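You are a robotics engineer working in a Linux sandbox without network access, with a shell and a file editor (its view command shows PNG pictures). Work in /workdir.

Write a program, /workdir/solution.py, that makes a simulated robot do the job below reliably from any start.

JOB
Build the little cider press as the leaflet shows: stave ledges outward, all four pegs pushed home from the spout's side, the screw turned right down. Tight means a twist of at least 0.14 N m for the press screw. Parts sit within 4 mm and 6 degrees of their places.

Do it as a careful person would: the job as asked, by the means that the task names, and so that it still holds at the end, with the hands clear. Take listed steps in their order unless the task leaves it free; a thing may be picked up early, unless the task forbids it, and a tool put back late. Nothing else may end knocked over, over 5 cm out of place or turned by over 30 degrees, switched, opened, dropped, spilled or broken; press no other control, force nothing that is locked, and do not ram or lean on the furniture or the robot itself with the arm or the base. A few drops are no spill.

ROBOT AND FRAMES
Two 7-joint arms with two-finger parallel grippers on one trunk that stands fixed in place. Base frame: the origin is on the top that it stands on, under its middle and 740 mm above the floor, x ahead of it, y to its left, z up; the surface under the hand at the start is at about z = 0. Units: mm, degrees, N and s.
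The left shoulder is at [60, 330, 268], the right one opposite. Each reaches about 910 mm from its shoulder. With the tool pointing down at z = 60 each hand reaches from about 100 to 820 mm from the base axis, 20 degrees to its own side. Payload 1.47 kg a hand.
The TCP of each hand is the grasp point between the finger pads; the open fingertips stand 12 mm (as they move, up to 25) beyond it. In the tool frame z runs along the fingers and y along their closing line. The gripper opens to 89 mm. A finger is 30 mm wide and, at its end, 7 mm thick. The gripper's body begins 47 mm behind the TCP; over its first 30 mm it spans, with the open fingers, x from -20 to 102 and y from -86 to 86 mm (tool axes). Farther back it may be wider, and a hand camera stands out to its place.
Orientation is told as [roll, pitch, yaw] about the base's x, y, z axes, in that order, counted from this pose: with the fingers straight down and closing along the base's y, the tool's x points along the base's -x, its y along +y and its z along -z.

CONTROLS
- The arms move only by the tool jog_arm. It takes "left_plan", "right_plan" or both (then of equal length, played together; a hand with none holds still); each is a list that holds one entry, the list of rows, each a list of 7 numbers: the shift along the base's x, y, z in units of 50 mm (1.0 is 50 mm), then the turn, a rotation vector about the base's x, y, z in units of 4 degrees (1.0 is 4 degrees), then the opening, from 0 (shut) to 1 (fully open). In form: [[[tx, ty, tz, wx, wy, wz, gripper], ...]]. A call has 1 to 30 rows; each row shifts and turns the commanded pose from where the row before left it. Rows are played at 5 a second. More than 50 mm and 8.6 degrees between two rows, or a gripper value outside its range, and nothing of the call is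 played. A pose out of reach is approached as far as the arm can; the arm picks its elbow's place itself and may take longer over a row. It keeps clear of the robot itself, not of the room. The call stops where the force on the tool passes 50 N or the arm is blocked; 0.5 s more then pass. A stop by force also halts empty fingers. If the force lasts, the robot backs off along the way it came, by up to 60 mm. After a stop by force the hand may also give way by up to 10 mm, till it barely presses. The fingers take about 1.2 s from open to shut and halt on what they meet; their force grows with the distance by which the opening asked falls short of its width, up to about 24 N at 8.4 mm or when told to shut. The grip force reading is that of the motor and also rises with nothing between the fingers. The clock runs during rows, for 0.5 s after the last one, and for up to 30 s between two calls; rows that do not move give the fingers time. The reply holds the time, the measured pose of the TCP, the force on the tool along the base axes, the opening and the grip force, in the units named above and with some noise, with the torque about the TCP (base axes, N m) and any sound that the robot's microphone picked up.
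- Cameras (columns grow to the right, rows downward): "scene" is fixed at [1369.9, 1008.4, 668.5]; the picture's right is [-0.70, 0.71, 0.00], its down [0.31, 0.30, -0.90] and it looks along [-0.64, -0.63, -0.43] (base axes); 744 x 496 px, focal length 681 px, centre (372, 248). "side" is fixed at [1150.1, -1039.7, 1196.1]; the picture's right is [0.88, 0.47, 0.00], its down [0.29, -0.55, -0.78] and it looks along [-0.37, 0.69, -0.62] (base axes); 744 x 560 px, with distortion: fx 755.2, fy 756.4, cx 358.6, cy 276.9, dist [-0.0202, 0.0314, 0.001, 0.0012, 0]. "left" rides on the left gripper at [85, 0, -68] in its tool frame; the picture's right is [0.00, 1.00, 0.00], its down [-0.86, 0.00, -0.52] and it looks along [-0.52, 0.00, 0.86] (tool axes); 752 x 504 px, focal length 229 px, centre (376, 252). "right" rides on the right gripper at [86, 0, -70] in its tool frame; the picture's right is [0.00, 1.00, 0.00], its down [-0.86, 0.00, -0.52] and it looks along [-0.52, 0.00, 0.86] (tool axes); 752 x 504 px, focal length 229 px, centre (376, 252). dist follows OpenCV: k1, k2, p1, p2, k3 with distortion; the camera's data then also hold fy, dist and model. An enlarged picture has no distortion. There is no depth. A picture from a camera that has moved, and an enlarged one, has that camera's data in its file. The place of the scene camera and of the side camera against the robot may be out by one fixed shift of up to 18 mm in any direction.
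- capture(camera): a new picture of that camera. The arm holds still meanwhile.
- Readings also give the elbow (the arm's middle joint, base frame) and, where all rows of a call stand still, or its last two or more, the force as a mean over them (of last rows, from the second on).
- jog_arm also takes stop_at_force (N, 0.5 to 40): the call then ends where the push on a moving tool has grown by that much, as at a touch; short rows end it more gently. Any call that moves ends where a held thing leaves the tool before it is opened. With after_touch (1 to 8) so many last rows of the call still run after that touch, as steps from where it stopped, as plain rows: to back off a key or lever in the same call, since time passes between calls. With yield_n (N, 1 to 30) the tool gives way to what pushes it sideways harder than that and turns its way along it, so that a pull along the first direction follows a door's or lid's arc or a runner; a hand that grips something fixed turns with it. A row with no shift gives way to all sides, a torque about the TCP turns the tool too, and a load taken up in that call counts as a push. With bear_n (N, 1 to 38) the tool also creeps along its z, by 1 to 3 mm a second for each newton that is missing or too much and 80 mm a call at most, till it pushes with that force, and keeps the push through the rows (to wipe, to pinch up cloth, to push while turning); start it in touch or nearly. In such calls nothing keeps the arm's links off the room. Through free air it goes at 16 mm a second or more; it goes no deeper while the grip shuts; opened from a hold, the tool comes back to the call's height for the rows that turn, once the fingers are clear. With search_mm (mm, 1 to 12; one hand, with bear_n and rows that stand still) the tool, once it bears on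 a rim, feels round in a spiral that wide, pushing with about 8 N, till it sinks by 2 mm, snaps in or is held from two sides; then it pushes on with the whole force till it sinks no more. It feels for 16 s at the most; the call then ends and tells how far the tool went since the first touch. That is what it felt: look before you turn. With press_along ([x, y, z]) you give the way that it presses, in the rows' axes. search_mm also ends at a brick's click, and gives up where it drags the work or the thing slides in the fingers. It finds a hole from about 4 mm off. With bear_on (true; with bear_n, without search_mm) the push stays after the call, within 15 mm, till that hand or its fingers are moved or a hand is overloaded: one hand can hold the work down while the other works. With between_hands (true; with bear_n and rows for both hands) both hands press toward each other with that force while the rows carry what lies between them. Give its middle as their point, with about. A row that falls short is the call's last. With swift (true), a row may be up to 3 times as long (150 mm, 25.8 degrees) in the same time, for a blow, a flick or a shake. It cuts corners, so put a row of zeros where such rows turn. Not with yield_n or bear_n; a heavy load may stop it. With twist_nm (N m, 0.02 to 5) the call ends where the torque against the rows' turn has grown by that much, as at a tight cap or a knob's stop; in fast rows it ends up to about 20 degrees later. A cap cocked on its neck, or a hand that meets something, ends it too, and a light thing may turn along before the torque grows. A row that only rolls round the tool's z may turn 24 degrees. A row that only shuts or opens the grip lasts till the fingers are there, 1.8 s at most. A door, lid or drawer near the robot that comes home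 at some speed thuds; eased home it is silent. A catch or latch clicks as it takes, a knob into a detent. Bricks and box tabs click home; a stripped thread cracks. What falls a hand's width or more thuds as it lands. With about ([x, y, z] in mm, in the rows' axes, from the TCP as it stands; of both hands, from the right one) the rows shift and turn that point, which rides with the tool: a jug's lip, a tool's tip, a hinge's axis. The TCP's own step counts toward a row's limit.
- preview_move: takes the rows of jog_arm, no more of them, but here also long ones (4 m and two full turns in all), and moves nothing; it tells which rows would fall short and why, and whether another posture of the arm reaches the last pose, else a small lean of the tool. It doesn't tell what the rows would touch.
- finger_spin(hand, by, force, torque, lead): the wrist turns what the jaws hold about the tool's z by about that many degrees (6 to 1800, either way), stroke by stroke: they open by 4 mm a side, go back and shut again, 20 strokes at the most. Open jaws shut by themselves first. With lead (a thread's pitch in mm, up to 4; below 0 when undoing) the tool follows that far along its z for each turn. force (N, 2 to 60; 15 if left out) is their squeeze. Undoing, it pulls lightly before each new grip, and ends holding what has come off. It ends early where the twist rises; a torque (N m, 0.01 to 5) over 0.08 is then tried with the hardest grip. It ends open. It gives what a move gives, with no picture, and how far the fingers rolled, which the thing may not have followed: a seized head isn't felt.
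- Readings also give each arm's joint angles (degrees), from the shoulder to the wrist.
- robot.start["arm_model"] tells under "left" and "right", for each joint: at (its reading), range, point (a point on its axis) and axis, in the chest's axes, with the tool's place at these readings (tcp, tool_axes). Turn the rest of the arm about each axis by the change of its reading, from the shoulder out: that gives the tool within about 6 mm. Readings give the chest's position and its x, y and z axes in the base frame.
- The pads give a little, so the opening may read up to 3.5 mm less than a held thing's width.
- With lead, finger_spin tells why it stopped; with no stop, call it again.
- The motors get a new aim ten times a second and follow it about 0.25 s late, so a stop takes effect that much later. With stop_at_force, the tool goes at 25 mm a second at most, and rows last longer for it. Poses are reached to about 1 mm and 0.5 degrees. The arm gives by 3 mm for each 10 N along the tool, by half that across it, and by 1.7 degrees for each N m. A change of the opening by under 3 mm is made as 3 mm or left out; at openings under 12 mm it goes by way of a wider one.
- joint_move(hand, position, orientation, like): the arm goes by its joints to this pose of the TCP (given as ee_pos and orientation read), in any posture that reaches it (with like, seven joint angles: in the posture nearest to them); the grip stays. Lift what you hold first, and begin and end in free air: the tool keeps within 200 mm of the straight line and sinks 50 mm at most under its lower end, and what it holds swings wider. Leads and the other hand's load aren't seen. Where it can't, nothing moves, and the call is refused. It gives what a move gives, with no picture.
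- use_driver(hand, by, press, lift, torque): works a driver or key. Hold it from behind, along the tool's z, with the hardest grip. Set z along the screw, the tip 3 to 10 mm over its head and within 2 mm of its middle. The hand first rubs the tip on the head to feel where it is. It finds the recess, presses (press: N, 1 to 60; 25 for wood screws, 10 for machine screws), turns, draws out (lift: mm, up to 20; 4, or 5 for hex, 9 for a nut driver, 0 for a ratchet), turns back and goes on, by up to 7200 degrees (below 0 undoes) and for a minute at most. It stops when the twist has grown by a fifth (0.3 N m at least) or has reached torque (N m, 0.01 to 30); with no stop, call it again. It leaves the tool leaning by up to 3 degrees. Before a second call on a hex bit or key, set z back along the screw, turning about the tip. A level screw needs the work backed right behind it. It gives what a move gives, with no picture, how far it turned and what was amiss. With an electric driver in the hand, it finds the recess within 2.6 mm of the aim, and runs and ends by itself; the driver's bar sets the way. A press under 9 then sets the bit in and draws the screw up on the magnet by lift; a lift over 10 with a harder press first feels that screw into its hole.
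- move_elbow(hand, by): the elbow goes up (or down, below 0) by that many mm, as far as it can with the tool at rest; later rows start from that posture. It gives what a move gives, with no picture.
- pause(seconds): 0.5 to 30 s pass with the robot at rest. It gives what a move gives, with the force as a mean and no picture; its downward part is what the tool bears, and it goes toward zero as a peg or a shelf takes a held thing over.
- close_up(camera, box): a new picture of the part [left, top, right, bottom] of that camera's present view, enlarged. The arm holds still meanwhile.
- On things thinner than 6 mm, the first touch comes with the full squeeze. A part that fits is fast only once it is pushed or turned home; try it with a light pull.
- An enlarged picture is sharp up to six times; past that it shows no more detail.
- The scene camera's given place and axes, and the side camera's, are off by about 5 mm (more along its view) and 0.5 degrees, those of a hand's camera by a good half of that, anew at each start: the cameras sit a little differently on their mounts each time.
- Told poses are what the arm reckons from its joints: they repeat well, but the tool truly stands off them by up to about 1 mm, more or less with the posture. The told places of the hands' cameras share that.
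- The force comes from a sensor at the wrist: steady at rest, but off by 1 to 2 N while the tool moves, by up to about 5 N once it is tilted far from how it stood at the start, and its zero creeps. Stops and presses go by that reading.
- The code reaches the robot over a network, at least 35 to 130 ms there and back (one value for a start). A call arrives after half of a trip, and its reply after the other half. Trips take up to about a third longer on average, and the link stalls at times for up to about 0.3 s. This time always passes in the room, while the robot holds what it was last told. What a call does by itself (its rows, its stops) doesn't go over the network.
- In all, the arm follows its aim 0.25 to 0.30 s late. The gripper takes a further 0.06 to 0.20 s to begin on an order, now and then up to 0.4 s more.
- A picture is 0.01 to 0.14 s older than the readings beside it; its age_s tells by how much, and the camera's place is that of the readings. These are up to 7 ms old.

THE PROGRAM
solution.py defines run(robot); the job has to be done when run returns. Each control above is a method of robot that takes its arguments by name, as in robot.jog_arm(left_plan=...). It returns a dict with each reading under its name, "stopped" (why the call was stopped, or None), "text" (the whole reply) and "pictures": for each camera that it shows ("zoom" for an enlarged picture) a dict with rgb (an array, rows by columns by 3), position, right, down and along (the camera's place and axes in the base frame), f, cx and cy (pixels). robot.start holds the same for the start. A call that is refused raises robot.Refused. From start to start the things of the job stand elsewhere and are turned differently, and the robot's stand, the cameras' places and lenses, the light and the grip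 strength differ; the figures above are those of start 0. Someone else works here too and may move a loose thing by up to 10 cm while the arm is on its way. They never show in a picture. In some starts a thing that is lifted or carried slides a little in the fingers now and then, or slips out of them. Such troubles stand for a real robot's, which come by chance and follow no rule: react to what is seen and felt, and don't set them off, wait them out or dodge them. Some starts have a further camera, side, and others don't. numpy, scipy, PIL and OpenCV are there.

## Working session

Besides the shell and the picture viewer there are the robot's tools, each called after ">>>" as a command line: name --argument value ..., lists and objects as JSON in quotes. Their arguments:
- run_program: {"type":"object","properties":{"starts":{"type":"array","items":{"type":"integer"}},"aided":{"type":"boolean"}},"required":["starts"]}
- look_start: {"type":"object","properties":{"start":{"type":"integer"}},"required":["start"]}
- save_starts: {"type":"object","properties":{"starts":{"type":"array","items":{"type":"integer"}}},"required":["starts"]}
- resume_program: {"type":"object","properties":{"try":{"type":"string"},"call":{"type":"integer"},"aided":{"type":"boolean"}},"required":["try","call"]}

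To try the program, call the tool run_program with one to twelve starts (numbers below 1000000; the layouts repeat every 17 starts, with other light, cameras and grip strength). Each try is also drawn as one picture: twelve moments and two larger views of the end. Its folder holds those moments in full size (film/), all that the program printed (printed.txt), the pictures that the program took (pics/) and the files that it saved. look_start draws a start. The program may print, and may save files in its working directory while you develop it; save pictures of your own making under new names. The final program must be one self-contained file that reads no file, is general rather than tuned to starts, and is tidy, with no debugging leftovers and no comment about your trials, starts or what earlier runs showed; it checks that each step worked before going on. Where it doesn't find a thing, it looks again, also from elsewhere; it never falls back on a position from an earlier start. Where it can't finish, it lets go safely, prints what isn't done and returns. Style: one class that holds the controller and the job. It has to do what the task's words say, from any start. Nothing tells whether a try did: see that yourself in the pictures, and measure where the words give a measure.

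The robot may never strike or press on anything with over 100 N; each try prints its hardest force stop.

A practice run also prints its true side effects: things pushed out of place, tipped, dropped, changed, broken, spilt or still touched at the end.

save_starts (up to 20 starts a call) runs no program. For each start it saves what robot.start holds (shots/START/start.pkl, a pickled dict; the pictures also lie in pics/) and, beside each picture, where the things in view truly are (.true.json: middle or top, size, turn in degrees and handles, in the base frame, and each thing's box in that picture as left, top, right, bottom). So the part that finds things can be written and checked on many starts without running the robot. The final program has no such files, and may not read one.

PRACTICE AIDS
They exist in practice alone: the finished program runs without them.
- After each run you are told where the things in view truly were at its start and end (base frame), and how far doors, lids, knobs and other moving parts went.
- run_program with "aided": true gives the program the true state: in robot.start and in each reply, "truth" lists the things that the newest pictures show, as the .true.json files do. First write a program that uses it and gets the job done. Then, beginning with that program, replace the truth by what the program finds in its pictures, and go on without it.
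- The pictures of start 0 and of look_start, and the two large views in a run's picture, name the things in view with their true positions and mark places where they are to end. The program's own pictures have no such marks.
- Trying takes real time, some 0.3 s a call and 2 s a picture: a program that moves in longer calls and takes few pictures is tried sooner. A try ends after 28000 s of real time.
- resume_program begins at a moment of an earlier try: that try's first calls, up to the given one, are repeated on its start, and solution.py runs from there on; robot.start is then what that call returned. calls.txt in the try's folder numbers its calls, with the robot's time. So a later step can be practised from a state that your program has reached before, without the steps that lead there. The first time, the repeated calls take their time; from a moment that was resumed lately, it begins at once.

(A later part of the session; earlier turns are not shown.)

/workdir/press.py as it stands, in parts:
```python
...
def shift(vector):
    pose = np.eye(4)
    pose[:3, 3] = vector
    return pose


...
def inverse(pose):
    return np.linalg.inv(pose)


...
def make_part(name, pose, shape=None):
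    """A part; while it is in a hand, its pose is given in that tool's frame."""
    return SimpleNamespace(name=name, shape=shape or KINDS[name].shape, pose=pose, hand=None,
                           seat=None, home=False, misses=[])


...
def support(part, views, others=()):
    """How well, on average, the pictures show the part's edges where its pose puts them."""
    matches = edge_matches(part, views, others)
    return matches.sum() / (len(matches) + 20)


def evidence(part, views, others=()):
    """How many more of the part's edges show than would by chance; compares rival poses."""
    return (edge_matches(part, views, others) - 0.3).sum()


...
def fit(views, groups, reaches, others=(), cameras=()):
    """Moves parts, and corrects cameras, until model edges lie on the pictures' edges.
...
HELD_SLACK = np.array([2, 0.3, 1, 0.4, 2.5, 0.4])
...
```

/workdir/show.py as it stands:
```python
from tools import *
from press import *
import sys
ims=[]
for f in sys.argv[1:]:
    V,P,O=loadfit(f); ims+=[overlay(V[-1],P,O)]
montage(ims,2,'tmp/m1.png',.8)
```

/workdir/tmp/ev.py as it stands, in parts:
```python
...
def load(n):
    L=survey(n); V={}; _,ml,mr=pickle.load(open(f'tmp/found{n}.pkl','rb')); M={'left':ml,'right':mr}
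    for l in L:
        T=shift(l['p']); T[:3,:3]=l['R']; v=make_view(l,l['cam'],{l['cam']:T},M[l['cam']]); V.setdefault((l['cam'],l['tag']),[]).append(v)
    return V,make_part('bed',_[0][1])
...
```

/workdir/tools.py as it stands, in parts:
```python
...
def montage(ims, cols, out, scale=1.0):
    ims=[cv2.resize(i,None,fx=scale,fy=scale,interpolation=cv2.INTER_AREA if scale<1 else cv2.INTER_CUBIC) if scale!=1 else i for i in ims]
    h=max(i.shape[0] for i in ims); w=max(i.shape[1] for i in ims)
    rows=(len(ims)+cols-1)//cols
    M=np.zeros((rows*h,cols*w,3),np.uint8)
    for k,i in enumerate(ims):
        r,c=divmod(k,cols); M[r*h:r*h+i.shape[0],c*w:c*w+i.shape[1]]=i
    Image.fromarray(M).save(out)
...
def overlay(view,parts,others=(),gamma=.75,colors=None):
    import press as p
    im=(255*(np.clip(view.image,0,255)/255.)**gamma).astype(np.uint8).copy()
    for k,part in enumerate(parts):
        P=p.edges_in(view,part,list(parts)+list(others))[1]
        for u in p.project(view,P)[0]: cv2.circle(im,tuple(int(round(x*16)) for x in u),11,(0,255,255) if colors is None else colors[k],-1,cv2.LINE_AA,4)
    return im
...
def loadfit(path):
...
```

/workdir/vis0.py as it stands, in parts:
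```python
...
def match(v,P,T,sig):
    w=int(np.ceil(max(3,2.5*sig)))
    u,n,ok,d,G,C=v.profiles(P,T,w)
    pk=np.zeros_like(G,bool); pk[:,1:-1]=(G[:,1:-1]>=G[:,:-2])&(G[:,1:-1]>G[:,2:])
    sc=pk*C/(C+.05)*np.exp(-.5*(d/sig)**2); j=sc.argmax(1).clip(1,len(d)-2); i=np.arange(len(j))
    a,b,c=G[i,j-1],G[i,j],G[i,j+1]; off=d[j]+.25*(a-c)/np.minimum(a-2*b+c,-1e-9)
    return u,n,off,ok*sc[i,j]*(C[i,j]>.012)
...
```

```bash
cd /workdir && ./lg 026_start2 506 540 210 | head -50; ./lg 026_start2 568 618 210 | grep -e '^#' -e 'row' | head -40
```

```text
506 l 893.1 [684.1,423.9,74.8] [0.1,0.4,93.2] F [-0.29,-0.23,-0.53] T [0.0,-0.07,-0.01] g 29.7 
# fit inspect peg [-5.44 1.9 -0.21 1.99 3.99 0.03] s0.64
# inspect peg ([681.6,438.8,8.8],[-88.9,85.7,180.0]) left grip ([-25.1,-0.0,-15.5],[0.0,90.0,0.0]) 16
508 joint l 895.0 [679.8,506.1,103.8] [0.1,4.2,91.3] F [-0.3,0.5,-0.2] T [-0.03,-0.05,-0.02] g 29.7 
509 l 896.2 [680.1,505.6,104.0] [0.1,4.2,91.2] F [-0.37,-0.09,-0.11] T [0.01,-0.06,-0.01] g 29.7 
511 l 898.1 [681.6,428.2,84.8] [0.1,4.2,91.2] F [-0.29,-0.24,-0.56] T [0.0,-0.07,0.0] g 29.7 
# fit inspect peg [ 0.13 -0.15 1.03 -0.48 0.59 -0. ] s0.73
513 l 899.5 [681.8,430.3,79.7] [0.0,4.9,91.7] F [-0.46,-0.11,-0.18] T [0.0,-0.09,-0.01] g 29.7 
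514 l 902.5 [681.9,426.0,35.4] [0.0,4.9,91.7] F [0.02,0.13,0.24] T [0.05,-0.07,-0.01] g 29.7 
515 l 904.2 [682.1,426.0,36.3] [0.0,4.8,91.7] F [-0.52,-0.45,1.06] T [0.06,-0.06,0.01] g 13.9 
516 l 905.4 [681.5,426.3,43.8] [0.0,4.9,91.7] F [-0.2,-0.2,-0.3] T [0.03,-0.03,-0.01] g 0.0 ['row 4: the held thing left the tool; the commanded pose is now the measured one']
# EXC the peg slipped out of the left hand
517 l 907.2 [681.4,426.4,43.7] [0.0,4.9,91.7] F [-0.12,-0.19,-0.28] T [0.04,-0.02,-0.01] g 30.0 
#state 517 ['peg']
518 l 908.7 [681.1,426.5,120.2] [0.0,4.9,91.7] F [-0.81,-0.24,-0.01] T [0.06,-0.07,0.0] g 30.0 
519 joint l 911.2 [543.0,416.5,340.0] [-0.3,12.0,179.9] F [-0.3,-0.3,-0.5] T [0.05,-0.07,0.0] g 30.0 
520 l 912.4 [543.4,416.5,339.9] [-0.3,12.0,179.8] F [-0.26,-0.32,-0.58] T [0.05,-0.08,0.01] g 30.0 
522 l 913.7 [573.4,415.9,339.5] [-0.3,11.9,179.8] F [-0.16,-0.27,-0.35] T [0.02,-0.09,-0.01] g 30.0 
524 l 915.0 [543.6,445.5,340.0] [-0.3,12.0,179.8] F [-0.8,0.01,-0.65] T [0.06,-0.06,0.0] g 30.0 
526 l 916.2 [513.7,416.5,339.9] [0.1,12.1,180.0] F [-0.83,-0.84,-0.5] T [0.07,-0.05,0.01] g 30.0 
528 l 917.5 [543.6,385.8,339.4] [0.1,12.1,180.0] F [0.19,-0.27,-0.49] T [0.01,-0.08,-0.01] g 30.0 
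# survey_again [682. 426. 44.] new [('peg',([675.4,439.5,7.5],[-152.8,79.6,118.1]),(0.59))] missing {} 9
#state 529 ['peg']
# inspect peg ([675.4,439.5,7.5],[-90.6,85.1,-180.0]) left grip ([-19.1,-0.0,-15.5],[0.0,90.0,0.0]) 16
530 joint l 925.4 [676.3,506.6,95.5] [0.0,5.1,89.7] F [-0.6,0.2,-0.5] T [-0.03,-0.1,0.01] g 30.0 
531 l 926.5 [676.2,506.7,96.0] [0.0,5.0,89.7] F [-0.56,-0.08,-0.15] T [0.02,-0.09,0.0] g 30.0 
533 l 928.4 [674.7,429.8,77.6] [0.0,5.0,89.3] F [-0.55,-0.37,-0.62] T [0.04,-0.09,-0.01] g 30.0 
# fit inspect peg [-1. 0.18 0.59 -0.07 -0.03 0. ] s0.72
535 l 929.8 [675.4,430.1,74.1] [0.0,5.0,89.4] F [-0.41,0.01,-0.4] T [0.01,-0.06,0.0] g 30.0 
536 l 932.3 [675.7,427.0,36.1] [0.1,5.0,89.4] F [-1.3,-0.5,1.0] T [0.06,-0.06,0.01] g 30.0 ["row 10: F
537 l 933.5 [675.9,427.1,36.1] [0.0,5.0,89.4] F [-0.91,-0.5,0.37] T [0.04,-0.08,0.01] g 30.0 
538 l 935.3 [675.8,431.7,85.7] [-0.1,5.0,89.4] F [-0.35,-0.6,-0.32] T [0.08,0.0,-0.01] g 30.0 
# EXC the fingers did not close on the peg
#state 538 ['peg']
# inspect peg ([616.7,419.1,21.6],[-177.8,89.7,0.0]) left grip ([-19.1,-0.0,-15.5],[0.0,90.0,0.0]) 16
539 joint l 938.2 [556.9,416.7,116.1] [0.0,-0.3,-177.5] F [-0.3,-0.1,0.0] T [0.03,-0.05,0.0] g 30.0 
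540 l 939.4 [557.2,416.5,116.0] [0.0,-0.3,-177.7] F [-0.3,-0.08,-0.3] T [0.01,-0.05,0.0] g 30.0 
# fit inspect peg [-0.11 0.5 -0.24 0.03 -0.11 -0. ] s0.66
574 l 997.8 [675.2,422.7,36.4] [0.1,-5.5,89.6] F [-0.5,-0.2,0.2] T [0.04,0.0,-0.01] g 30.0 ["row 10: F
# EXC the fingers did not close on the peg
#state 576 ['peg']
# inspect peg ([674.7,440.0,8.6],[-90.5,85.3,-180.0]) left grip ([-19.8,-0.0,-22.7],[0.0,70.0,0.0]) 16
# fit inspect peg [ 0.02 -0.37 0.02 0.07 -0.16 -0. ] s0.70
583 l 1010.4 [675.8,417.2,38.0] [0.1,-15.2,89.5] F [-0.5,-0.1,0.5] T [0.05,-0.01,-0.02] g 30.0 ["row 10: F
# EXC the fingers did not close on the peg
#state 585 ['peg']
# inspect peg ([675.1,440.0,8.5],[-90.6,85.4,-180.0]) left grip ([-25.1,-0.0,-15.5],[0.0,90.0,0.0]) 16
# fit inspect peg [-0.5 -0.11 0.08 -0.07 0.35 0. ] s0.71
# EXC the fingers did not close on the peg
#state 595 ['peg']
# survey_again [675. 457. 8.] new [('peg',([679.9,439.7,10.5],[-79.8,83.6,-170.4]),(0.66))] missing {} 8
#state 606 ['peg']
# inspect peg ([679.9,439.7,10.5],[-89.4,83.7,180.0]) left grip ([-24.7,-0.0,-19.9],[0.0,80.0,0.0]) 16
# fit inspect peg [ 1.84 -0.28 0.61 -0.4 -1.53 -0. ] s0.69
# put peg left cost 2.9 [18]
# fit held peg [-0.79 -0.39 0.65 1.73 -2.39 0.1 ] s0.68 beam [-0.92 -0.26 -0.16 0. 0.01 -0.06] s0.65
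```

```bash
cd /workdir && ls runs/026_start2 | grep -e fit050 -e fit053 ; ./p show.py '026_start2/fit0507*' '026_start2/fit0534*' '026_start5/fit052*inspect*'  '026_start5/fit027*held*'; ./lg 026_start5 519 540 200 | head -36
```

```text
fit0502_sits.pkl
fit0507_inspect.pkl
fit0534_inspect.pkl
519 l 925.9 [451.9,194.1,275.7] [0.2,0.3,-95.3] F [-0.1,0.93,0.17] T [-0.12,0.0,0.0] g 56.6 
# fit sits beam [ 0.31 0.17 -0.77 0.04 -0.15 0.14] s0.69
# sits True off [ 0. 0. 0. 0. -0. -0.]
#state 520 ['peg']
# inspect peg ([672.6,383.8,9.3],[-111.5,83.9,-180.0]) left grip ([-19.1,-0.0,-15.5],[0.0,90.0,0.0]) 16
521 joint l 932.9 [697.8,448.5,149.2] [0.2,6.3,68.7] F [0.6,0.8,-0.1] T [-0.12,0.07,0.0] g 56.6 
522 l 934.6 [697.4,448.2,96.3] [0.2,6.2,68.7] F [0.7,0.65,-0.41] T [-0.1,0.05,0.0] g 29.6 
524 l 936.6 [669.5,375.9,79.9] [0.1,6.2,68.7] F [0.43,0.44,-0.32] T [-0.12,0.07,0.0] g 30.0 
# fit inspect peg [ 1.68 -1.32 0.04 -0.58 -1.47 -0. ] s0.74
526 l 938.1 [670.1,373.2,72.7] [0.2,4.6,69.2] F [0.66,0.74,0.04] T [-0.1,0.07,0.0] g 30.0 
527 l 940.7 [669.2,370.9,34.1] [0.2,4.7,69.2] F [0.7,0.6,0.9] T [-0.11,0.08,0.0] g 29.6 ["row 10: F
528 l 942.0 [669.0,371.1,34.2] [0.2,4.7,69.2] F [0.74,0.55,0.6] T [-0.13,0.06,0.01] g 29.6 
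529 l 944.0 [671.0,375.6,83.5] [0.2,4.6,69.2] F [0.4,0.7,-0.03] T [-0.09,0.05,0.0] g 30.0 
# EXC the fingers did not close on the peg
#state 529 ['peg']
# inspect peg ([600.9,437.6,22.8],[0.8,89.6,-180.0]) left grip ([-19.1,-0.0,-15.5],[0.0,90.0,0.0]) 16
530 joint l 947.2 [541.1,437.1,116.4] [0.1,0.4,-179.4] F [0.7,1.1,0.2] T [-0.16,0.09,0.0] g 30.0 
531 l 948.5 [541.0,436.9,116.4] [0.1,0.5,-179.3] F [0.61,1.03,0.2] T [-0.16,0.09,0.0] g 30.0 
533 l 950.4 [615.7,438.2,91.3] [0.1,0.4,-179.4] F [0.75,0.84,0.28] T [-0.12,0.06,0.0] g 30.0 
# fit inspect peg [ 0.18 0.98 -0.83 0.08 -0.12 0. ] s0.68
535 l 951.9 [617.0,436.6,86.5] [0.1,0.4,-179.4] F [0.64,0.83,0.24] T [-0.1,0.08,0.0] g 30.0 
536 l 954.8 [616.2,437.1,41.8] [0.1,0.4,-179.3] F [0.53,0.67,0.28] T [-0.08,0.05,0.01] g 29.6 
537 l 956.4 [616.6,437.3,41.9] [0.1,0.5,-179.3] F [0.44,0.69,0.36] T [-0.09,0.06,0.0] g 15.6 
538 l 959.7 [616.9,437.4,87.1] [0.1,0.5,-179.3] F [0.29,0.72,0.17] T [-0.12,0.03,0.0] g 15.6 
# put peg left cost 0.0 [17]
539 l 962.3 [616.4,436.9,270.1] [0.1,0.5,-179.3] F [0.06,0.85,0.62] T [-0.11,0.05,0.0] g 15.6 
540 joint l 964.7 [551.9,70.0,269.6] [0.1,0.1,174.9] F [0.5,0.9,0.3] T [-0.13,0.06,0.0] g 15.6 
```

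View /workdir/tmp/m1.png

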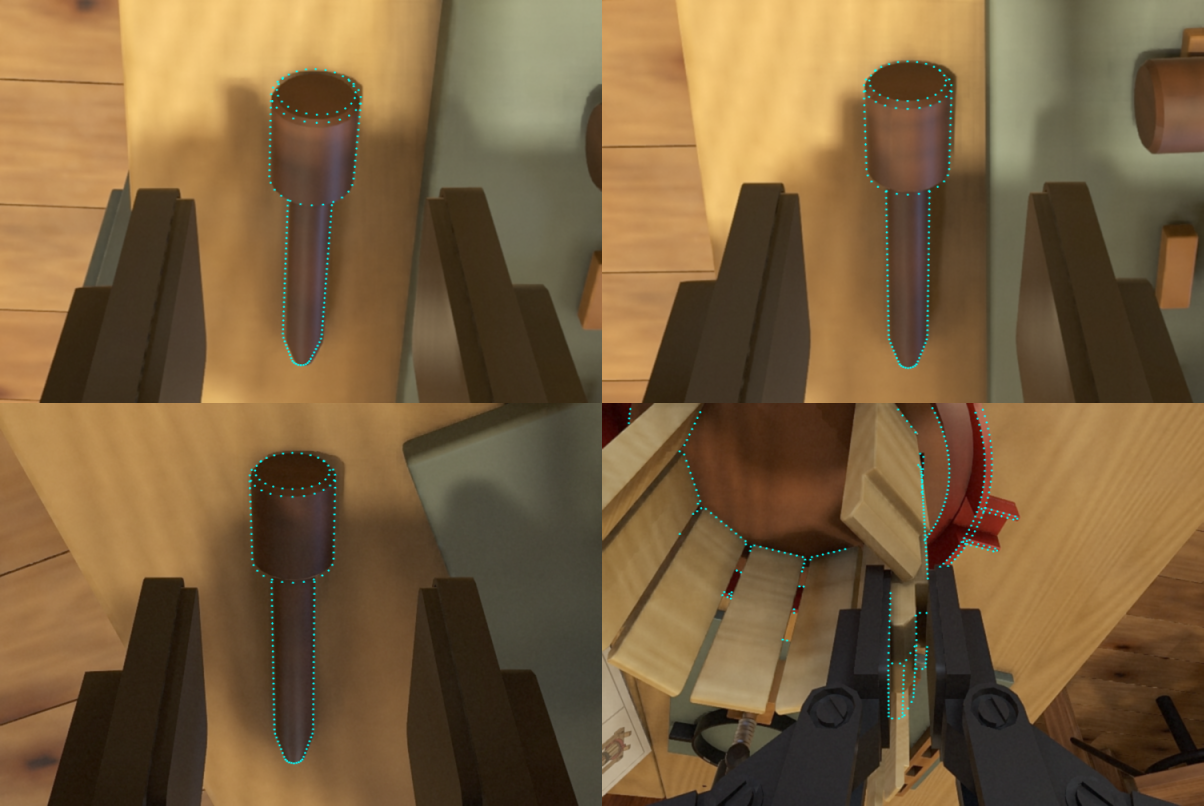

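```bash
cd /workdir && ./lg 026_start5 248 300 190 | head -90
```

```text
248 l 430.7 [503.1,211.6,165.3] [-0.1,-5.0,-76.8] F [0.8,0.4,0.5] T [-0.08,0.0,-0.01] g 10.6 ["row 4: F
249 l 431.9 [502.2,211.1,167.2] [-0.1,-4.8,-76.8] F [0.6,0.93,-0.38] T [-0.02,0.03,0.01] g 10.6 
# fit held stave [-0.05 -0.23 -0.54 0.42 0.02 -0.11] s0.71 bed [-0.01 0.03 -0.07 -0. 0. -0.02] s0.76
251 l 433.7 [501.9,212.3,165.3] [0.1,-5.0,-76.8] F [1.39,0.59,1.09] T [-0.09,-0.11,0.0] g 10.6 
252 l 435.1 [502.2,212.3,165.3] [-0.1,-5.0,-76.8] F [0.9,0.4,0.7] T [-0.08,-0.05,0.0] g 10.6 ["row 4: F
253 l 436.3 [501.4,211.7,167.1] [-0.2,-4.9,-76.8] F [0.34,0.68,-0.35] T [-0.07,0.02,0.0] g 10.6 
# fit held stave [ 0.03 0.43 0.39 1.47 0. -0.05] s0.70 bed [ 0. -0.01 0.03 -0. 0. 0.01] s0.76
255 l 437.9 [501.4,214.6,167.2] [-0.1,-6.7,-76.8] F [0.37,0.28,-0.43] T [-0.05,0.03,-0.01] g 10.6 
256 l 439.4 [502.2,213.8,164.8] [0.1,-6.6,-76.8] F [0.39,1.4,2.01] T [0.01,-0.01,0.02] g 10.6 
257 l 440.8 [502.0,213.8,164.8] [0.0,-6.7,-76.9] F [1.0,0.6,0.7] T [-0.02,-0.06,0.0] g 10.6 ["row 4: F
258 l 442.0 [501.2,213.7,166.9] [0.0,-6.5,-76.8] F [0.94,1.22,-0.25] T [0.02,0.02,0.01] g 10.6 
# fit held stave [ 0.05 -0.33 -0.46 -0.53 -0.06 -0.03] s0.70 bed [-0. -0. 0.02 -0. 0. -0.01] s0.75
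260 l 443.8 [501.6,215.6,165.5] [-0.3,-7.2,-76.8] F [0.95,0.29,-0.12] T [-0.05,0.01,0.0] g 10.6 
261 l 445.5 [502.2,216.2,164.5] [-0.1,-7.2,-76.8] F [1.9,0.2,-0.3] T [0.03,-0.1,-0.01] g 10.6 ["row 5: F
262 l 446.9 [500.3,215.1,167.6] [-0.2,-6.7,-76.8] F [0.35,0.28,-0.45] T [-0.05,0.04,-0.01] g 10.6 
# fit held stave [-0.01 -0.23 -0.37 -0.12 -0.02 -0.06] s0.65 bed [-0. -0.02 0.02 -0. 0. 0.01] s0.74
264 l 448.7 [502.3,213.7,165.0] [-0.1,-6.5,-76.8] F [0.44,1.38,-0.15] T [0.07,0.01,0.0] g 10.6 
265 l 450.3 [502.4,214.0,164.9] [-0.1,-6.6,-76.8] F [0.5,1.1,0.2] T [0.03,0.0,0.01] g 10.6 ["row 5: F
266 l 451.7 [501.5,213.6,167.9] [-0.1,-6.6,-76.8] F [0.93,1.06,-0.74] T [-0.01,0.04,0.0] g 10.6 
# fit held stave [-0.08 -0.06 -0.17 0.15 0.09 -0.04] s0.71 bed [-0.04 0.08 -0.13 0. 0.01 -0.02] s0.76
268 l 453.5 [501.4,216.1,165.8] [-0.1,-6.7,-76.8] F [1.09,0.09,-0.08] T [-0.05,0.03,-0.01] g 10.6 
269 l 456.0 [501.3,217.0,155.9] [0.0,-6.6,-76.9] F [1.8,0.5,-2.2] T [0.05,-0.05,-0.04] g 11.0 ["row 9: F
270 l 458.1 [501.2,214.6,169.2] [-0.2,-6.7,-76.8] F [0.53,0.36,-0.52] T [-0.05,0.06,-0.01] g 10.6 
# fit held stave [ 0.07 -0.07 -0.1 0.1 -0.08 -0.04] s0.67 bed [ 0.03 -0.07 0.1 -0. 0. 0.02] s0.76
272 l 460.1 [502.1,212.7,165.8] [-0.1,-6.6,-76.8] F [0.9,1.24,-0.21] T [0.01,0.0,0.0] g 10.6 
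273 l 461.4 [502.4,212.8,165.3] [0.1,-6.6,-76.8] F [1.4,1.4,0.0] T [0.01,0.0,0.0] g 10.6 ["row 4: F
274 l 462.9 [500.9,214.1,168.2] [-0.4,-6.9,-76.8] F [0.36,0.41,-0.6] T [-0.07,0.05,-0.01] g 10.6 
# EXC the stave did not go into its place
#state 274 ['stave']
# aside stave
# put stave left cost 0.0 ([640.0,220.0,0.0],[0.0,0.0,0.0])
275 l 466.7 [501.0,214.9,270.3] [-0.4,-6.9,-76.8] F [0.38,0.47,0.11] T [-0.05,0.09,-0.01] g 10.6 
276 joint l 468.3 [639.8,228.1,269.9] [-0.4,-6.7,-89.2] F [0.8,0.4,-0.6] T [-0.07,0.1,-0.01] g 10.6 
277 l 470.7 [640.1,227.9,134.0] [-0.4,-6.6,-89.2] F [0.65,0.48,-0.78] T [-0.06,0.05,-0.01] g 10.6 
# fit held stave [-0.17 1.28 -0.31 0.84 0.11 -0.01] s0.60
279 l 473.3 [639.7,227.8,100.2] [0.1,-7.5,-89.3] F [0.83,0.44,-0.61] T [-0.08,0.1,-0.01] g 10.6 
# fit held stave [-0.02 -0.04 -0.2 0.08 0.01 -0.02] s0.61
281 l 475.0 [640.1,227.8,99.3] [0.1,-7.5,-89.3] F [0.61,0.55,1.91] T [-0.07,0.11,-0.01] g 10.6 
282 l 476.6 [640.2,228.0,99.3] [0.4,-7.6,-89.3] F [0.7,0.5,0.5] T [-0.08,0.08,-0.01] g 10.6 ["row 5: F
283 l 478.2 [638.6,228.2,99.3] [0.1,-7.1,-89.3] F [0.64,0.5,-0.39] T [-0.11,0.09,-0.01] g 20.1 
284 l 480.3 [638.6,234.6,149.1] [-0.1,-7.4,-89.2] F [0.54,0.53,-0.26] T [-0.08,0.1,-0.02] g 20.1 
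# fit sits stave [-2.29 -1.08 -1.2 -0.59 0.58 0.52] s0.59
# sits True off [-1.1 -1.31 3.79 -0.71 0.1 0.53]
#state 285 ['stave']
# inspect stave ([549.1,-88.3,12.3],[-6.6,-0.1,0.4]) left grip ([0.0,0.0,91.0],[90.0,0.0,180.0]) 11
286 joint l 483.6 [540.4,-163.1,177.6] [0.3,0.3,-96.4] F [0.4,0.6,-0.1] T [-0.1,0.04,0.0] g 20.1 
287 l 485.8 [539.8,-164.3,177.6] [0.3,0.3,-96.4] F [0.36,0.66,-0.17] T [-0.09,0.07,0.0] g 25.1 
289 l 487.8 [548.8,-88.8,153.8] [0.2,0.4,-96.5] F [0.34,0.61,-0.35] T [-0.06,0.04,0.01] g 25.1 
# fit inspect stave [-0.95 0.31 -1.01 -0.02 0.08 -0.13] s0.71
291 l 489.3 [547.7,-88.6,147.4] [0.2,0.4,-96.5] F [0.3,0.55,-0.26] T [-0.1,0.03,0.01] g 25.1 
292 l 492.3 [548.3,-88.7,102.5] [0.2,0.4,-96.5] F [0.4,0.66,-0.24] T [-0.1,0.04,0.01] g 25.1 
293 l 494.2 [548.3,-88.7,102.6] [0.2,0.4,-96.5] F [0.36,0.63,-0.2] T [-0.1,0.05,0.0] g 10.6 
294 l 497.4 [547.9,-88.5,147.3] [0.2,0.4,-96.5] F [0.31,0.66,-0.41] T [-0.1,0.03,0.0] g 10.6 
# put stave left cost 1.0 [8]
295 l 499.6 [547.9,-88.2,270.3] [0.2,0.4,-96.5] F [0.25,0.98,0.11] T [-0.13,0.06,0.0] g 10.6 
296 joint l 501.6 [503.4,207.0,269.9] [0.0,0.2,-77.4] F [0.2,0.8,-0.4] T [-0.12,0.01,0.0] g 10.6 
297 l 502.8 [503.4,206.9,251.2] [0.0,0.2,-77.5] F [0.41,0.58,-0.77] T [-0.1,0.02,0.0] g 10.6 
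# fit held stave [-0.09 -0.53 -1.93 -0.26 0.38 -0.16] s0.75 bed [ 0.16 -0.06 0.2 -0. 0.01 -0.02] s0.75
300 l 507.7 [503.8,206.6,167.9] [0.4,0.4,-77.0] F [0.48,0.83,-0.63] T [-0.12,0.06,0.0] g 10.6 
# fit held stave [-0.02 -0.33 -0.81 0.26 0.04 0. ] s0.74 bed [ 0. -0.01 -0.09 0. 0.01 0.03] s0.76
```

```bash
cd /workdir && ./lg 026_start5 232 248 190 | head -30; ls runs/026_start5 | grep 'fit02[345]'; ./p - <<'EOF'
from tools import *
from press import *
import glob
ims=[]
for f in sorted(glob.glob('runs/026_start5/fit02[45]*held*'))[:4]:
    V,P,O=loadfit(f[5:]); ims+=[overlay(V[-1],P,O)]
montage(ims,2,'tmp/m1.png',.8)
EOF
```

```text
232 l 403.6 [543.4,-137.9,151.3] [0.0,-0.2,-97.0] F [0.34,0.44,-0.2] T [-0.08,0.04,0.01] g 25.1 
# fit inspect stave [-0.45 -0.26 -0.43 -0.03 -0.08 1.11] s0.69
234 l 405.1 [542.5,-138.7,146.6] [0.0,-0.2,-95.7] F [0.37,0.56,-0.17] T [-0.1,0.04,0.01] g 25.1 
235 l 407.9 [542.6,-138.4,100.7] [0.0,-0.2,-95.8] F [0.2,0.56,-0.3] T [-0.09,0.02,0.01] g 25.1 
236 l 409.8 [542.6,-138.4,100.7] [0.0,-0.2,-95.8] F [0.2,0.59,-0.17] T [-0.09,0.02,0.01] g 11.0 
237 l 413.0 [542.7,-138.3,146.2] [0.0,-0.2,-95.8] F [0.3,0.46,-0.33] T [-0.09,0.05,0.0] g 10.6 
# put stave left cost 1.0 [8]
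238 l 415.3 [528.0,-124.5,269.7] [0.0,-0.2,-95.8] F [-0.12,0.8,0.15] T [-0.07,0.03,0.0] g 10.6 
239 joint l 418.1 [504.1,206.8,269.8] [0.0,0.1,-77.2] F [0.3,0.5,-0.1] T [-0.07,0.03,0.0] g 10.6 
240 l 419.3 [504.1,205.8,251.7] [0.0,0.1,-77.2] F [0.37,0.4,-0.47] T [-0.06,0.01,0.01] g 10.6 
# fit held stave [ 0.35 3.43 -1.38 3.98 -0.09 -0.23] s0.70 bed [ 0.14 0.16 0.12 -0. 0.01 -0.04] s0.75
243 l 421.8 [503.0,209.9,252.9] [0.0,-3.8,-76.8] F [0.24,0.36,-0.43] T [-0.05,0.01,0.01] g 10.6 
244 l 426.5 [502.9,209.6,166.5] [0.0,-3.8,-76.8] F [0.27,0.35,-0.43] T [-0.05,0.03,0.0] g 10.6 
# fit held stave [ 0.02 -0.1 -0.5 1.07 -0.02 -0.14] s0.69 bed [ 0.02 -0.04 -0.04 -0. 0. 0.04] s0.75
246 l 428.1 [502.2,211.7,166.5] [-0.1,-4.9,-76.8] F [0.89,0.53,-0.22] T [-0.05,-0.02,0.0] g 10.6 
247 l 429.3 [502.8,211.6,165.3] [-0.1,-5.0,-76.8] F [0.83,0.67,1.07] T [-0.08,-0.03,0.0] g 10.6 
248 l 430.7 [503.1,211.6,165.3] [-0.1,-5.0,-76.8] F [0.8,0.4,0.5] T [-0.08,0.0,-0.01] g 10.6 ["row 4: F
fit0233_inspect.pkl
fit0242_held.pkl
fit0245_held.pkl
fit0250_held.pkl
fit0254_held.pkl
fit0259_held.pkl
```

View /workdir/tmp/m1.png

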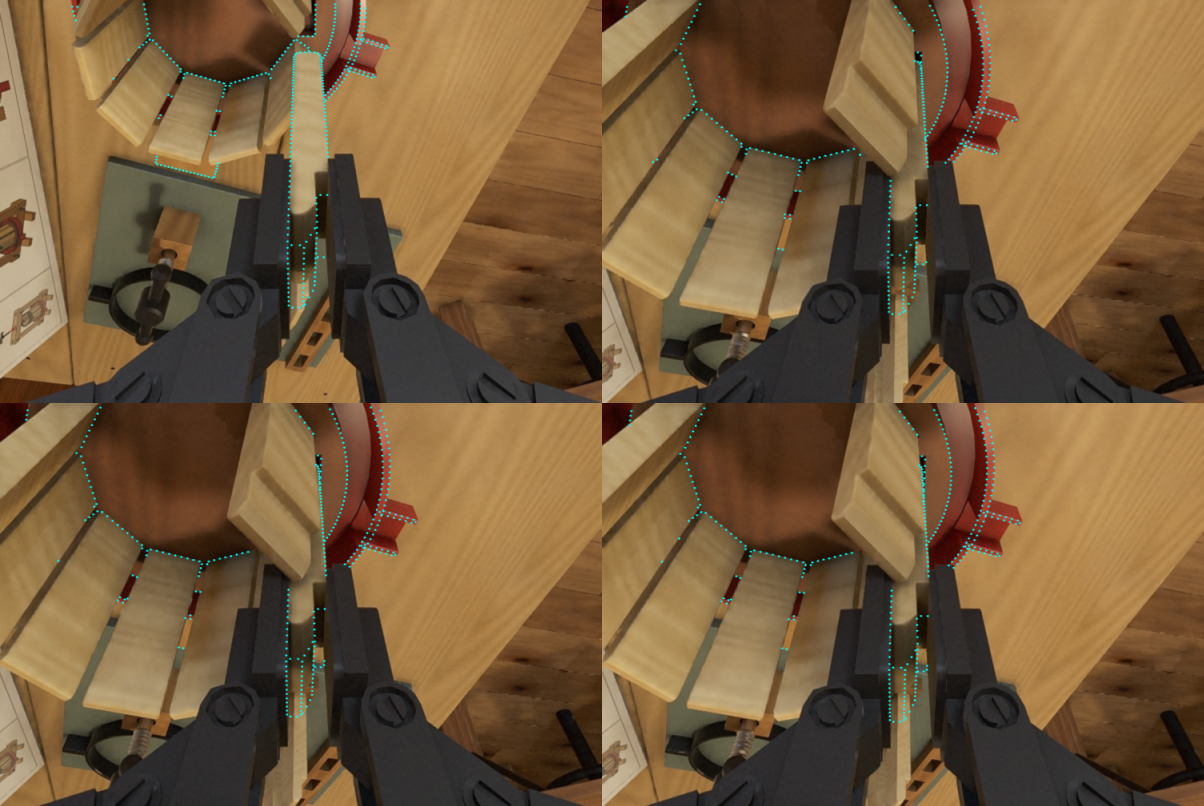

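```bash
cd /workdir && sed -n '/def loadfit/,/^def /p' tools.py | head -20; cat > tmp/sl.py <<'EOF'
from tools import *
from press import *
import sys,time
def dif(A,B):
    D=inverse(A)@B; return np.r_[D[:3,3],Rotation.from_matrix(D[:3,:3]).as_rotvec(degrees=True)].round(2)
np.set_printoptions(precision=2,suppress=True,linewidth=200)
import glob,pickle
for f in sys.argv[1:]:
    V,P,O=loadfit(f); raw=pickle.load(open(glob.glob('runs/'+f)[0],'rb'))[1][0]
    part=P[0]; a=raw[0][1]; O=[o for o in O if not(o.hand and o.name==part.name)]
    tool=V[-1].tools[part.hand]
    for s in (0,3,6,9,12):
        r=make_part(part.name,shift(s*tool[2,:3]*[-1,0,-1])@a); r.hand=part.hand; t=time.time()
        fit(V,[([r],HELD_SLACK)],(3,2,1.5,1,.7,.5),O)
        print(f[-16:],s,dif(a,r.pose),round(support(r,V,O),3),round(evidence(r,V,O),1),round(time.time()-t,2))
EOF
./p tmp/sl.py '026_start5/fit0242*' '026_start5/fit0299*' '026_start2/fit035[23]*' '026_start2/fit0355*'
```

```text
def loadfit(path):
    import press as p
    from types import SimpleNamespace as NS
    V,(P,O)=pickle.load(open(glob.glob('/workdir/runs/'+path)[0],'rb'))
    views=[NS(**{**v,'image':cv2.GaussianBlur(cv2.imdecode(v['image'],1).astype(np.float32),(0,0),.7)}) for v in V]
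    def mk(name,pose,hand):
        q=p.make_part(name,pose,p.FINGERS[1 if pose[1,3]>0 else -1] if name=='finger' else None); q.hand=hand; return q
    parts=[mk(n,b,h) for n,a,h,b in P]
    for q,x in zip(parts,P): q.before=x[1]
    others=[mk(*o) for o in O if not any(o[0]==q.name and np.allclose(o[1],q.pose) for q in parts)]
    return views,parts,others
_start5/fit0242* 0 [ 0.3   3.49 -0.73  3.13 -0.06 -0.13] 0.685 98.0 0.04
_start5/fit0242* 3 [ 0.38  2.12 -3.68  2.06 -0.14 -0.16] 0.705 105.6 0.03
_start5/fit0242* 6 [ 0.43  0.47 -7.11  0.04 -0.14 -0.08] 0.733 116.8 0.03
_start5/fit0242* 9 [ 0.45 -0.38 -9.25  0.65 -0.07 -0.01] 0.76 123.8 0.03
_start5/fit0242* 12 [  0.51  -1.61 -12.03   0.18  -0.1    0.03] 0.746 121.9 0.03
_start5/fit0299* 0 [-0.03 -0.17 -1.05 -0.44  0.25 -0.1 ] 0.732 111.4 0.03
_start5/fit0299* 3 [ 0.02 -1.11 -3.24  0.14  0.26 -0.03] 0.75 115.8 0.03
_start5/fit0299* 6 [ 0.06 -2.13 -5.64  0.38  0.25  0.04] 0.75 117.7 0.03
_start5/fit0299* 9 [ 0.08 -3.81 -9.07 -1.71  0.18 -0.05] 0.705 110.6 0.03
_start5/fit0299* 12 [  0.05  -1.04 -12.39   0.21   0.16  -0.07] 0.643 96.6 0.03
art2/fit035[23]* 0 [ 0.96  0.1  -0.7   0.18 -0.17 -0.19] 0.57 109.5 0.04
art2/fit035[23]* 3 [ 0.53  0.11 -3.75  0.15 -0.02 -0.23] 0.596 120.1 0.04
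art2/fit035[23]* 6 [-0.38  0.18 -7.49  0.23  0.42 -0.11] 0.703 160.3 0.04
art2/fit035[23]* 9 [-0.38  0.18 -8.29  0.24  0.22 -0.07] 0.707 163.6 0.04
art2/fit035[23]* 12 [ -1.34   0.09 -10.89   0.17   0.74  -0.15] 0.622 129.9 0.04
_start2/fit0355* 0 [ 0.98  0.01 -1.43  0.02 -0.15  0.05] 0.608 122.5 0.04
_start2/fit0355* 3 [ 0.86  0.06 -3.58  0.05 -0.42  0.04] 0.632 130.8 0.04
_start2/fit0355* 6 [-0.29 -0.03 -7.09  0.    0.13  0.1 ] 0.731 173.0 0.04
_start2/fit0355* 9 [-0.32 -0.04 -7.6   0.01 -0.    0.12] 0.73 171.0 0.04
_start2/fit0355* 12 [ -1.5   -0.08 -10.89  -0.05   0.63  -0.13] 0.626 132.0 0.04
```

```bash
cd /workdir && cat > tmp/st.py <<'EOF'
import re,sys,glob
for d in sorted(glob.glob('runs/'+sys.argv[1]+'/log.txt')):
    L=open(d).read().split('\n'); out=[]; cur=None
    for l in L:
        if l.startswith('# put '+sys.argv[2]): cur={'f':[], 'z':[]}
        elif cur is not None:
            m=re.match(r'#\s+fit held \w+ \[(.*?)\] s([\d.]+)',l)
            if m: cur['f'].append((float(m[1].split()[2]),m[2][2:]))
            m=re.match(r'\d+ jog_a . \S+ \[(.*?)\]',l)
            if m and 'stopped' in l: cur['z'].append(m[1].split(',')[2].strip())
            if 'sits' in l or 'EXC' in l: out.append(f"{sum(x[0] for x in cur['f']):.1f}/{cur['f'][0][1] if cur['f'] else ''}:{','.join(cur['z'])}"); cur=None
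    print(d[5:-8],' '.join(out))
EOF
./p tmp/st.py '026*' stave; ./p tmp/st.py '026*' upright; ./p tmp/st.py '026*' plate;./p tmp/st.py '026*' hoop; ./p tmp/st.py '026*' beam
```

```text
026_start0 -1.2/66:146.4 -0.7/74:145.6 -1.7/73:146.5 -1.0/67:145.5 -1.2/68:145.8 -0.3/68:145.4 -0.9/69:145.7 -0.9/70:145.2 -0.2/74:145.4 -1.6/65:146.2
026_start1 -0.5/75:145.2 -0.7/72:145.6 -0.8/73:146.0 -1.8/72:146.1 -1.5/70:145.7 -1.4/65:146.3 -0.8/68:145.6 -0.9/77:145.4 -1.2/68:145.7 -2.1/72:146.0
026_start2 -1.2/68:146.4 -0.9/71:145.6 -1.3/71:145.8 -0.9/73:146.1 -2.2/65:149.3 -0.8/70:145.8 -0.1/74:146.1 -1.2/68:146.9 -0.5/73:145.6 -2.3/68:160.3,148.3
026_start5 -2.2/76:148.6 -0.6/72:145.6 -0.9/75:145.4 -2.1/71:146.2 -1.2/70:145.3 -1.3/67:145.7 -0.6/76:146.0 -3.1/70:165.3,165.3,164.8,164.5,164.9,155.9,165.3 -0.5/60:99.3 -2.7/75:146.6 -0.8/78:146.0 -0.7/72:145.8
026_start0 -4.9/63:207.8,207.9,208.1,208.2,208.2,208.4,208.3,208.5,208.3,208.5,208.3,208.5,208.5,208.7,208.5 0.6/71:203.8
026_start1 0.6/71:203.7 -0.2/76:203.6
026_start2 -4.3/56:212.7,212.4,212.6,213.0,212.7 -0.0/72:204.8 -0.2/70:204.4
026_start5 0.8/75:203.4 0.2/72:203.3
026_start0 -0.4/70:167.6
026_start1 -0.3/71:167.5
026_start2 0.3/70:167.2
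026_start5 -0.2/70:167.3
026_start0 -0.1/47:161.4
026_start1 0.1/59:161.3
026_start2 -0.3/73:161.7
026_start5 -0.6/74:162.3
026_start0 -11.3/36:257.5,264.2,236.5
026_start1 -0.0/70:230.7
026_start2 0.6/70:225.4
026_start5 -0.2/58:226.1
```

```bash
cd /workdir && grep -h 'fit held \(peg\|screw\)' runs/026*/log.txt | sed 's/  */ /g' | awk '{print}' | cut -c1-75 | awk 'NR%2==1' | head -40; ./lg 026_start0 488 520 170 | head -44
```

```text
# fit held peg [-0.46 -0.4 1.02 -0.14 -1.2 -0.05] s0.70 bed [ 0.43 -0.71 1.
# fit held peg [ 0.09 -0.01 0.11 -0. 0.03 0.01] s0.69 bed [ 0.15 0.14 -0.03
# fit held peg [ 0.25 0.06 0.49 0.11 -0.16 0.02] s0.68 bed [ 0.26 -0.25 0.0
# fit held peg [ 0.75 -0.08 0.76 -0.13 -0.35 -0.02] s0.72 beam [-0.13 -0.06
# fit held peg [ 0.81 0.01 0.8 0.06 -0.4 0.02] s0.71 beam [ 0.06 -0.14 0.02
# fit held screw [-0.04 -0.02 0. 0.11 0.06 -0.06] s0.72 beam [ 0.04 0.09 0.
# fit held peg [ 0.27 0.15 0.42 0.22 -0.22 0.04] s0.69 bed [-0.12 -0.14 0.0
# fit held peg [-0.07 0.28 0.89 -0.09 -0.35 0.04] s0.73 bed [1.2 0.21 0.05 
# fit held peg [ 1.41 0.25 0.04 -0.14 -0.41 0.04] s0.68 beam [ 0.03 0.77 -0
# fit held peg [ 0.43 0.2 0.06 -0.18 -0.25 0.03] s0.71 beam [ 0.03 -0.41 0.
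# fit held screw [ 0.16 0.23 -0.3 -0.42 -0.06 0.22] s0.75 beam [ 0.06 -0.02
# fit held peg [ 0.39 0.57 -1.07 -0.15 -0.27 0.12] s0.65 bed [-0.31 -0.2 1.
# fit held peg [-0.18 0.5 0.32 0.24 2.14 0.11] s0.70 bed [ 0.22 0.19 -0.73 
# fit held peg [ 0.36 0.5 0.33 -0.1 -0.68 0.07] s0.68 beam [-0.09 -0.12 -0.
# fit held peg [-0.79 -0.39 0.65 1.73 -2.39 0.1 ] s0.68 beam [-0.92 -0.26 -
# fit held screw [-0.26 -0.75 -0.08 0.74 0.62 0.05] s0.75 beam [0.78 0.08 0
# fit held peg [ 1.17 0.32 -0.48 -0.07 -0.11 0.07] s0.71 bed [-0.89 0.23 1.
# fit held peg [ 0.95 0.27 -0.17 -0.1 -0.12 0.05] s0.72 bed [ 0.54 -1.23 -0
# fit held peg [ 0.74 0.23 -0.3 0. -0.91 0.04] s0.69 beam [-0.87 1.04 0.46 
# fit held peg [-0.16 0.26 0.58 0.15 -0.45 0.05] s0.72 beam [-0.94 -1.07 -0
# fit held screw [ 0.07 -0.39 -0.55 0.5 0.39 0.39] s0.76 beam [ 1.41 0.2 -0
488 l 889.4 [513.1,316.3,56.3] [-0.3,-14.8,-168.6] F [-0.97,-0.68,-0.15] T [0.1,-0.13,-0.01] g 24.3 
489 l 891.2 [525.7,318.1,104.1] [-0.3,-14.8,-168.6] F [-1.07,-0.63,0.34] T [0.1,-0.16,0.0] g 24.3 
# fit sits peg [-0.49 -0.08 -1.75 0.14 -0.02 -0.23] s0.44
# sits True off [ -0. -0. -18.9 -0. 0. 0. ]
#state 490 ['peg']
491 joint l 893.5 [556.5,324.5,94.1] [0.1,-15.3,-169.5] F [-1.2,-0.6,0.2] T [0.09,-0.18,0.0] g 24.3 
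492 l 894.7 [556.3,324.3,94.4] [0.1,-15.2,-169.5] F [-1.19,-0.61,-0.15] T [0.07,-0.2,0.01] g 24.3 
493 l 896.3 [557.0,324.8,94.3] [0.1,-15.2,-169.5] F [-1.12,-0.61,-0.1] T [0.11,-0.17,0.0] g 0.0 
494 l 899.1 [556.3,324.2,54.3] [0.0,-15.2,-169.5] F [-0.9,-0.44,0.03] T [0.07,-0.14,0.01] g 0.0 
495 l 904.0 [515.7,316.9,54.9] [0.1,-15.2,-169.5] F [-0.2,-0.8,-0.1] T [0.12,-0.18,-0.01] g 0.0 ["row 22: F
496 l 905.6 [556.5,323.7,93.8] [-0.3,-14.9,-169.4] F [-0.94,-0.52,0.31] T [0.06,-0.11,0.0] g 0.0 
497 l 907.6 [556.5,323.7,93.7] [-0.3,-14.9,-169.4] F [-0.92,-0.55,-0.01] T [0.09,-0.14,0.01] g 45.1 
# fit sits peg [ 0. -0. -0.54 -0. 0. 0. ] s0.46
# sits True off [ 0. -0. -0.54 -0. 0. 0. ]
#state 498 ['peg']
# inspect beam ([456.5,639.3,8.5],[-8.0,-1.2,-10.1]) left grip ([0.0,0.0,29.0],[180.0,0.0,180.0]) 48
499 joint l 911.3 [531.3,648.1,112.9] [-10.3,-1.2,-8.1] F [-1.2,-0.7,0.1] T [0.11,-0.18,0.05] g 45.1 
500 l 913.0 [531.4,647.9,112.7] [-10.2,-1.2,-8.1] F [-1.27,-0.67,-0.02] T [0.11,-0.17,0.05] g 62.4 
502 l 914.9 [457.0,653.2,86.6] [-10.2,-1.2,-8.1] F [-1.46,-0.53,0.19] T [0.06,-0.18,0.05] g 62.4 
# fit inspect beam [ 0.04 -0.07 0.35 -0.47 -0.18 -0.19] s0.74
504 l 916.2 [456.4,653.0,82.1] [-10.5,-1.7,-8.1] F [-0.93,-0.43,-0.09] T [0.04,-0.12,0.04] g 62.4 
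505 l 919.3 [456.5,644.3,37.7] [-10.5,-1.6,-8.1] F [-1.05,-0.41,-0.05] T [0.05,-0.16,0.05] g 62.4 
506 l 921.1 [456.6,644.8,37.9] [-10.7,-1.5,-8.1] F [-1.18,-0.45,0.11] T [0.08,-0.17,0.03] g 48.0 
507 l 924.3 [456.5,644.8,82.2] [-10.8,-1.5,-8.1] F [-1.08,-0.69,-3.21] T [0.11,-0.14,0.05] g 48.0 
# put beam left cost 0.0 [16]
508 l 926.6 [457.0,645.1,240.4] [-10.8,-1.5,-8.1] F [-1.22,-0.78,-2.78] T [0.07,-0.13,0.04] g 48.0 
509 joint l 930.9 [366.4,168.5,286.4] [0.1,-0.1,101.0] F [-1.0,-0.4,-3.4] T [0.06,-0.15,0.03] g 48.0 
510 l 932.1 [366.4,168.4,286.3] [0.1,-0.1,100.4] F [-0.87,-0.34,-3.46] T [0.04,-0.14,0.02] g 48.0 
# fit held beam [-1.18 0.25 -0.19 -0.11 6.64 -0.33] s0.36 upright [-1.36 0.76 -0.43 -0.01 0.01 0.13] s0.62 upright [-1.36 1.3 -0.48 -0.01 0.01 0.13] s0.58
514 l 936.5 [473.6,185.2,275.1] [0.2,-6.5,101.0] F [-1.28,-0.74,-1.44] T [-0.18,-0.19,-0.06] g 48.0 
515 l 938.4 [474.0,185.2,259.4] [0.2,-6.5,101.0] F [-1.16,0.04,-0.79] T [-0.16,-0.17,-0.02] g 48.0 
# fit held beam [-2.19 0.09 -5.99 -0.12 5.06 -0.04] s0.39 upright [-0.01 0.05 0.03 0. 0.01 -0.02] s0.61 upright [-0.01 -0.01 -0. 0. 0.01 -0.02] s0.59
517 l 940.9 [474.1,184.6,265.2] [0.2,-11.8,101.0] F [-1.19,-0.68,-1.53] T [-0.09,-0.2,-0.04] g 48.0 
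518 l 942.3 [474.3,184.3,263.5] [0.2,-11.7,101.0] F [-1.46,-0.13,-0.48] T [-0.15,-0.22,-0.05] g 48.0 
519 l 944.6 [474.8,184.4,257.5] [0.2,-11.7,101.0] F [-1.3,0.4,0.4] T [-0.14,-0.15,-0.02] g 48.0 ["row 9: F
520 l 946.2 [473.8,183.7,265.0] [0.2,-12.1,101.0] F [-1.17,-0.41,-3.16] T [0.04,-0.18,-0.04] g 48.0 
# fit held beam [-0.16 -0.62 -5.14 -0.18 3.99 0.14] s0.60 upright [-0.02 0.02 0.02 0. 0.01 -0.01] s0.61 upright [-0.02 -0. -0.01 0. 0.01 -0.01] s0.59
```

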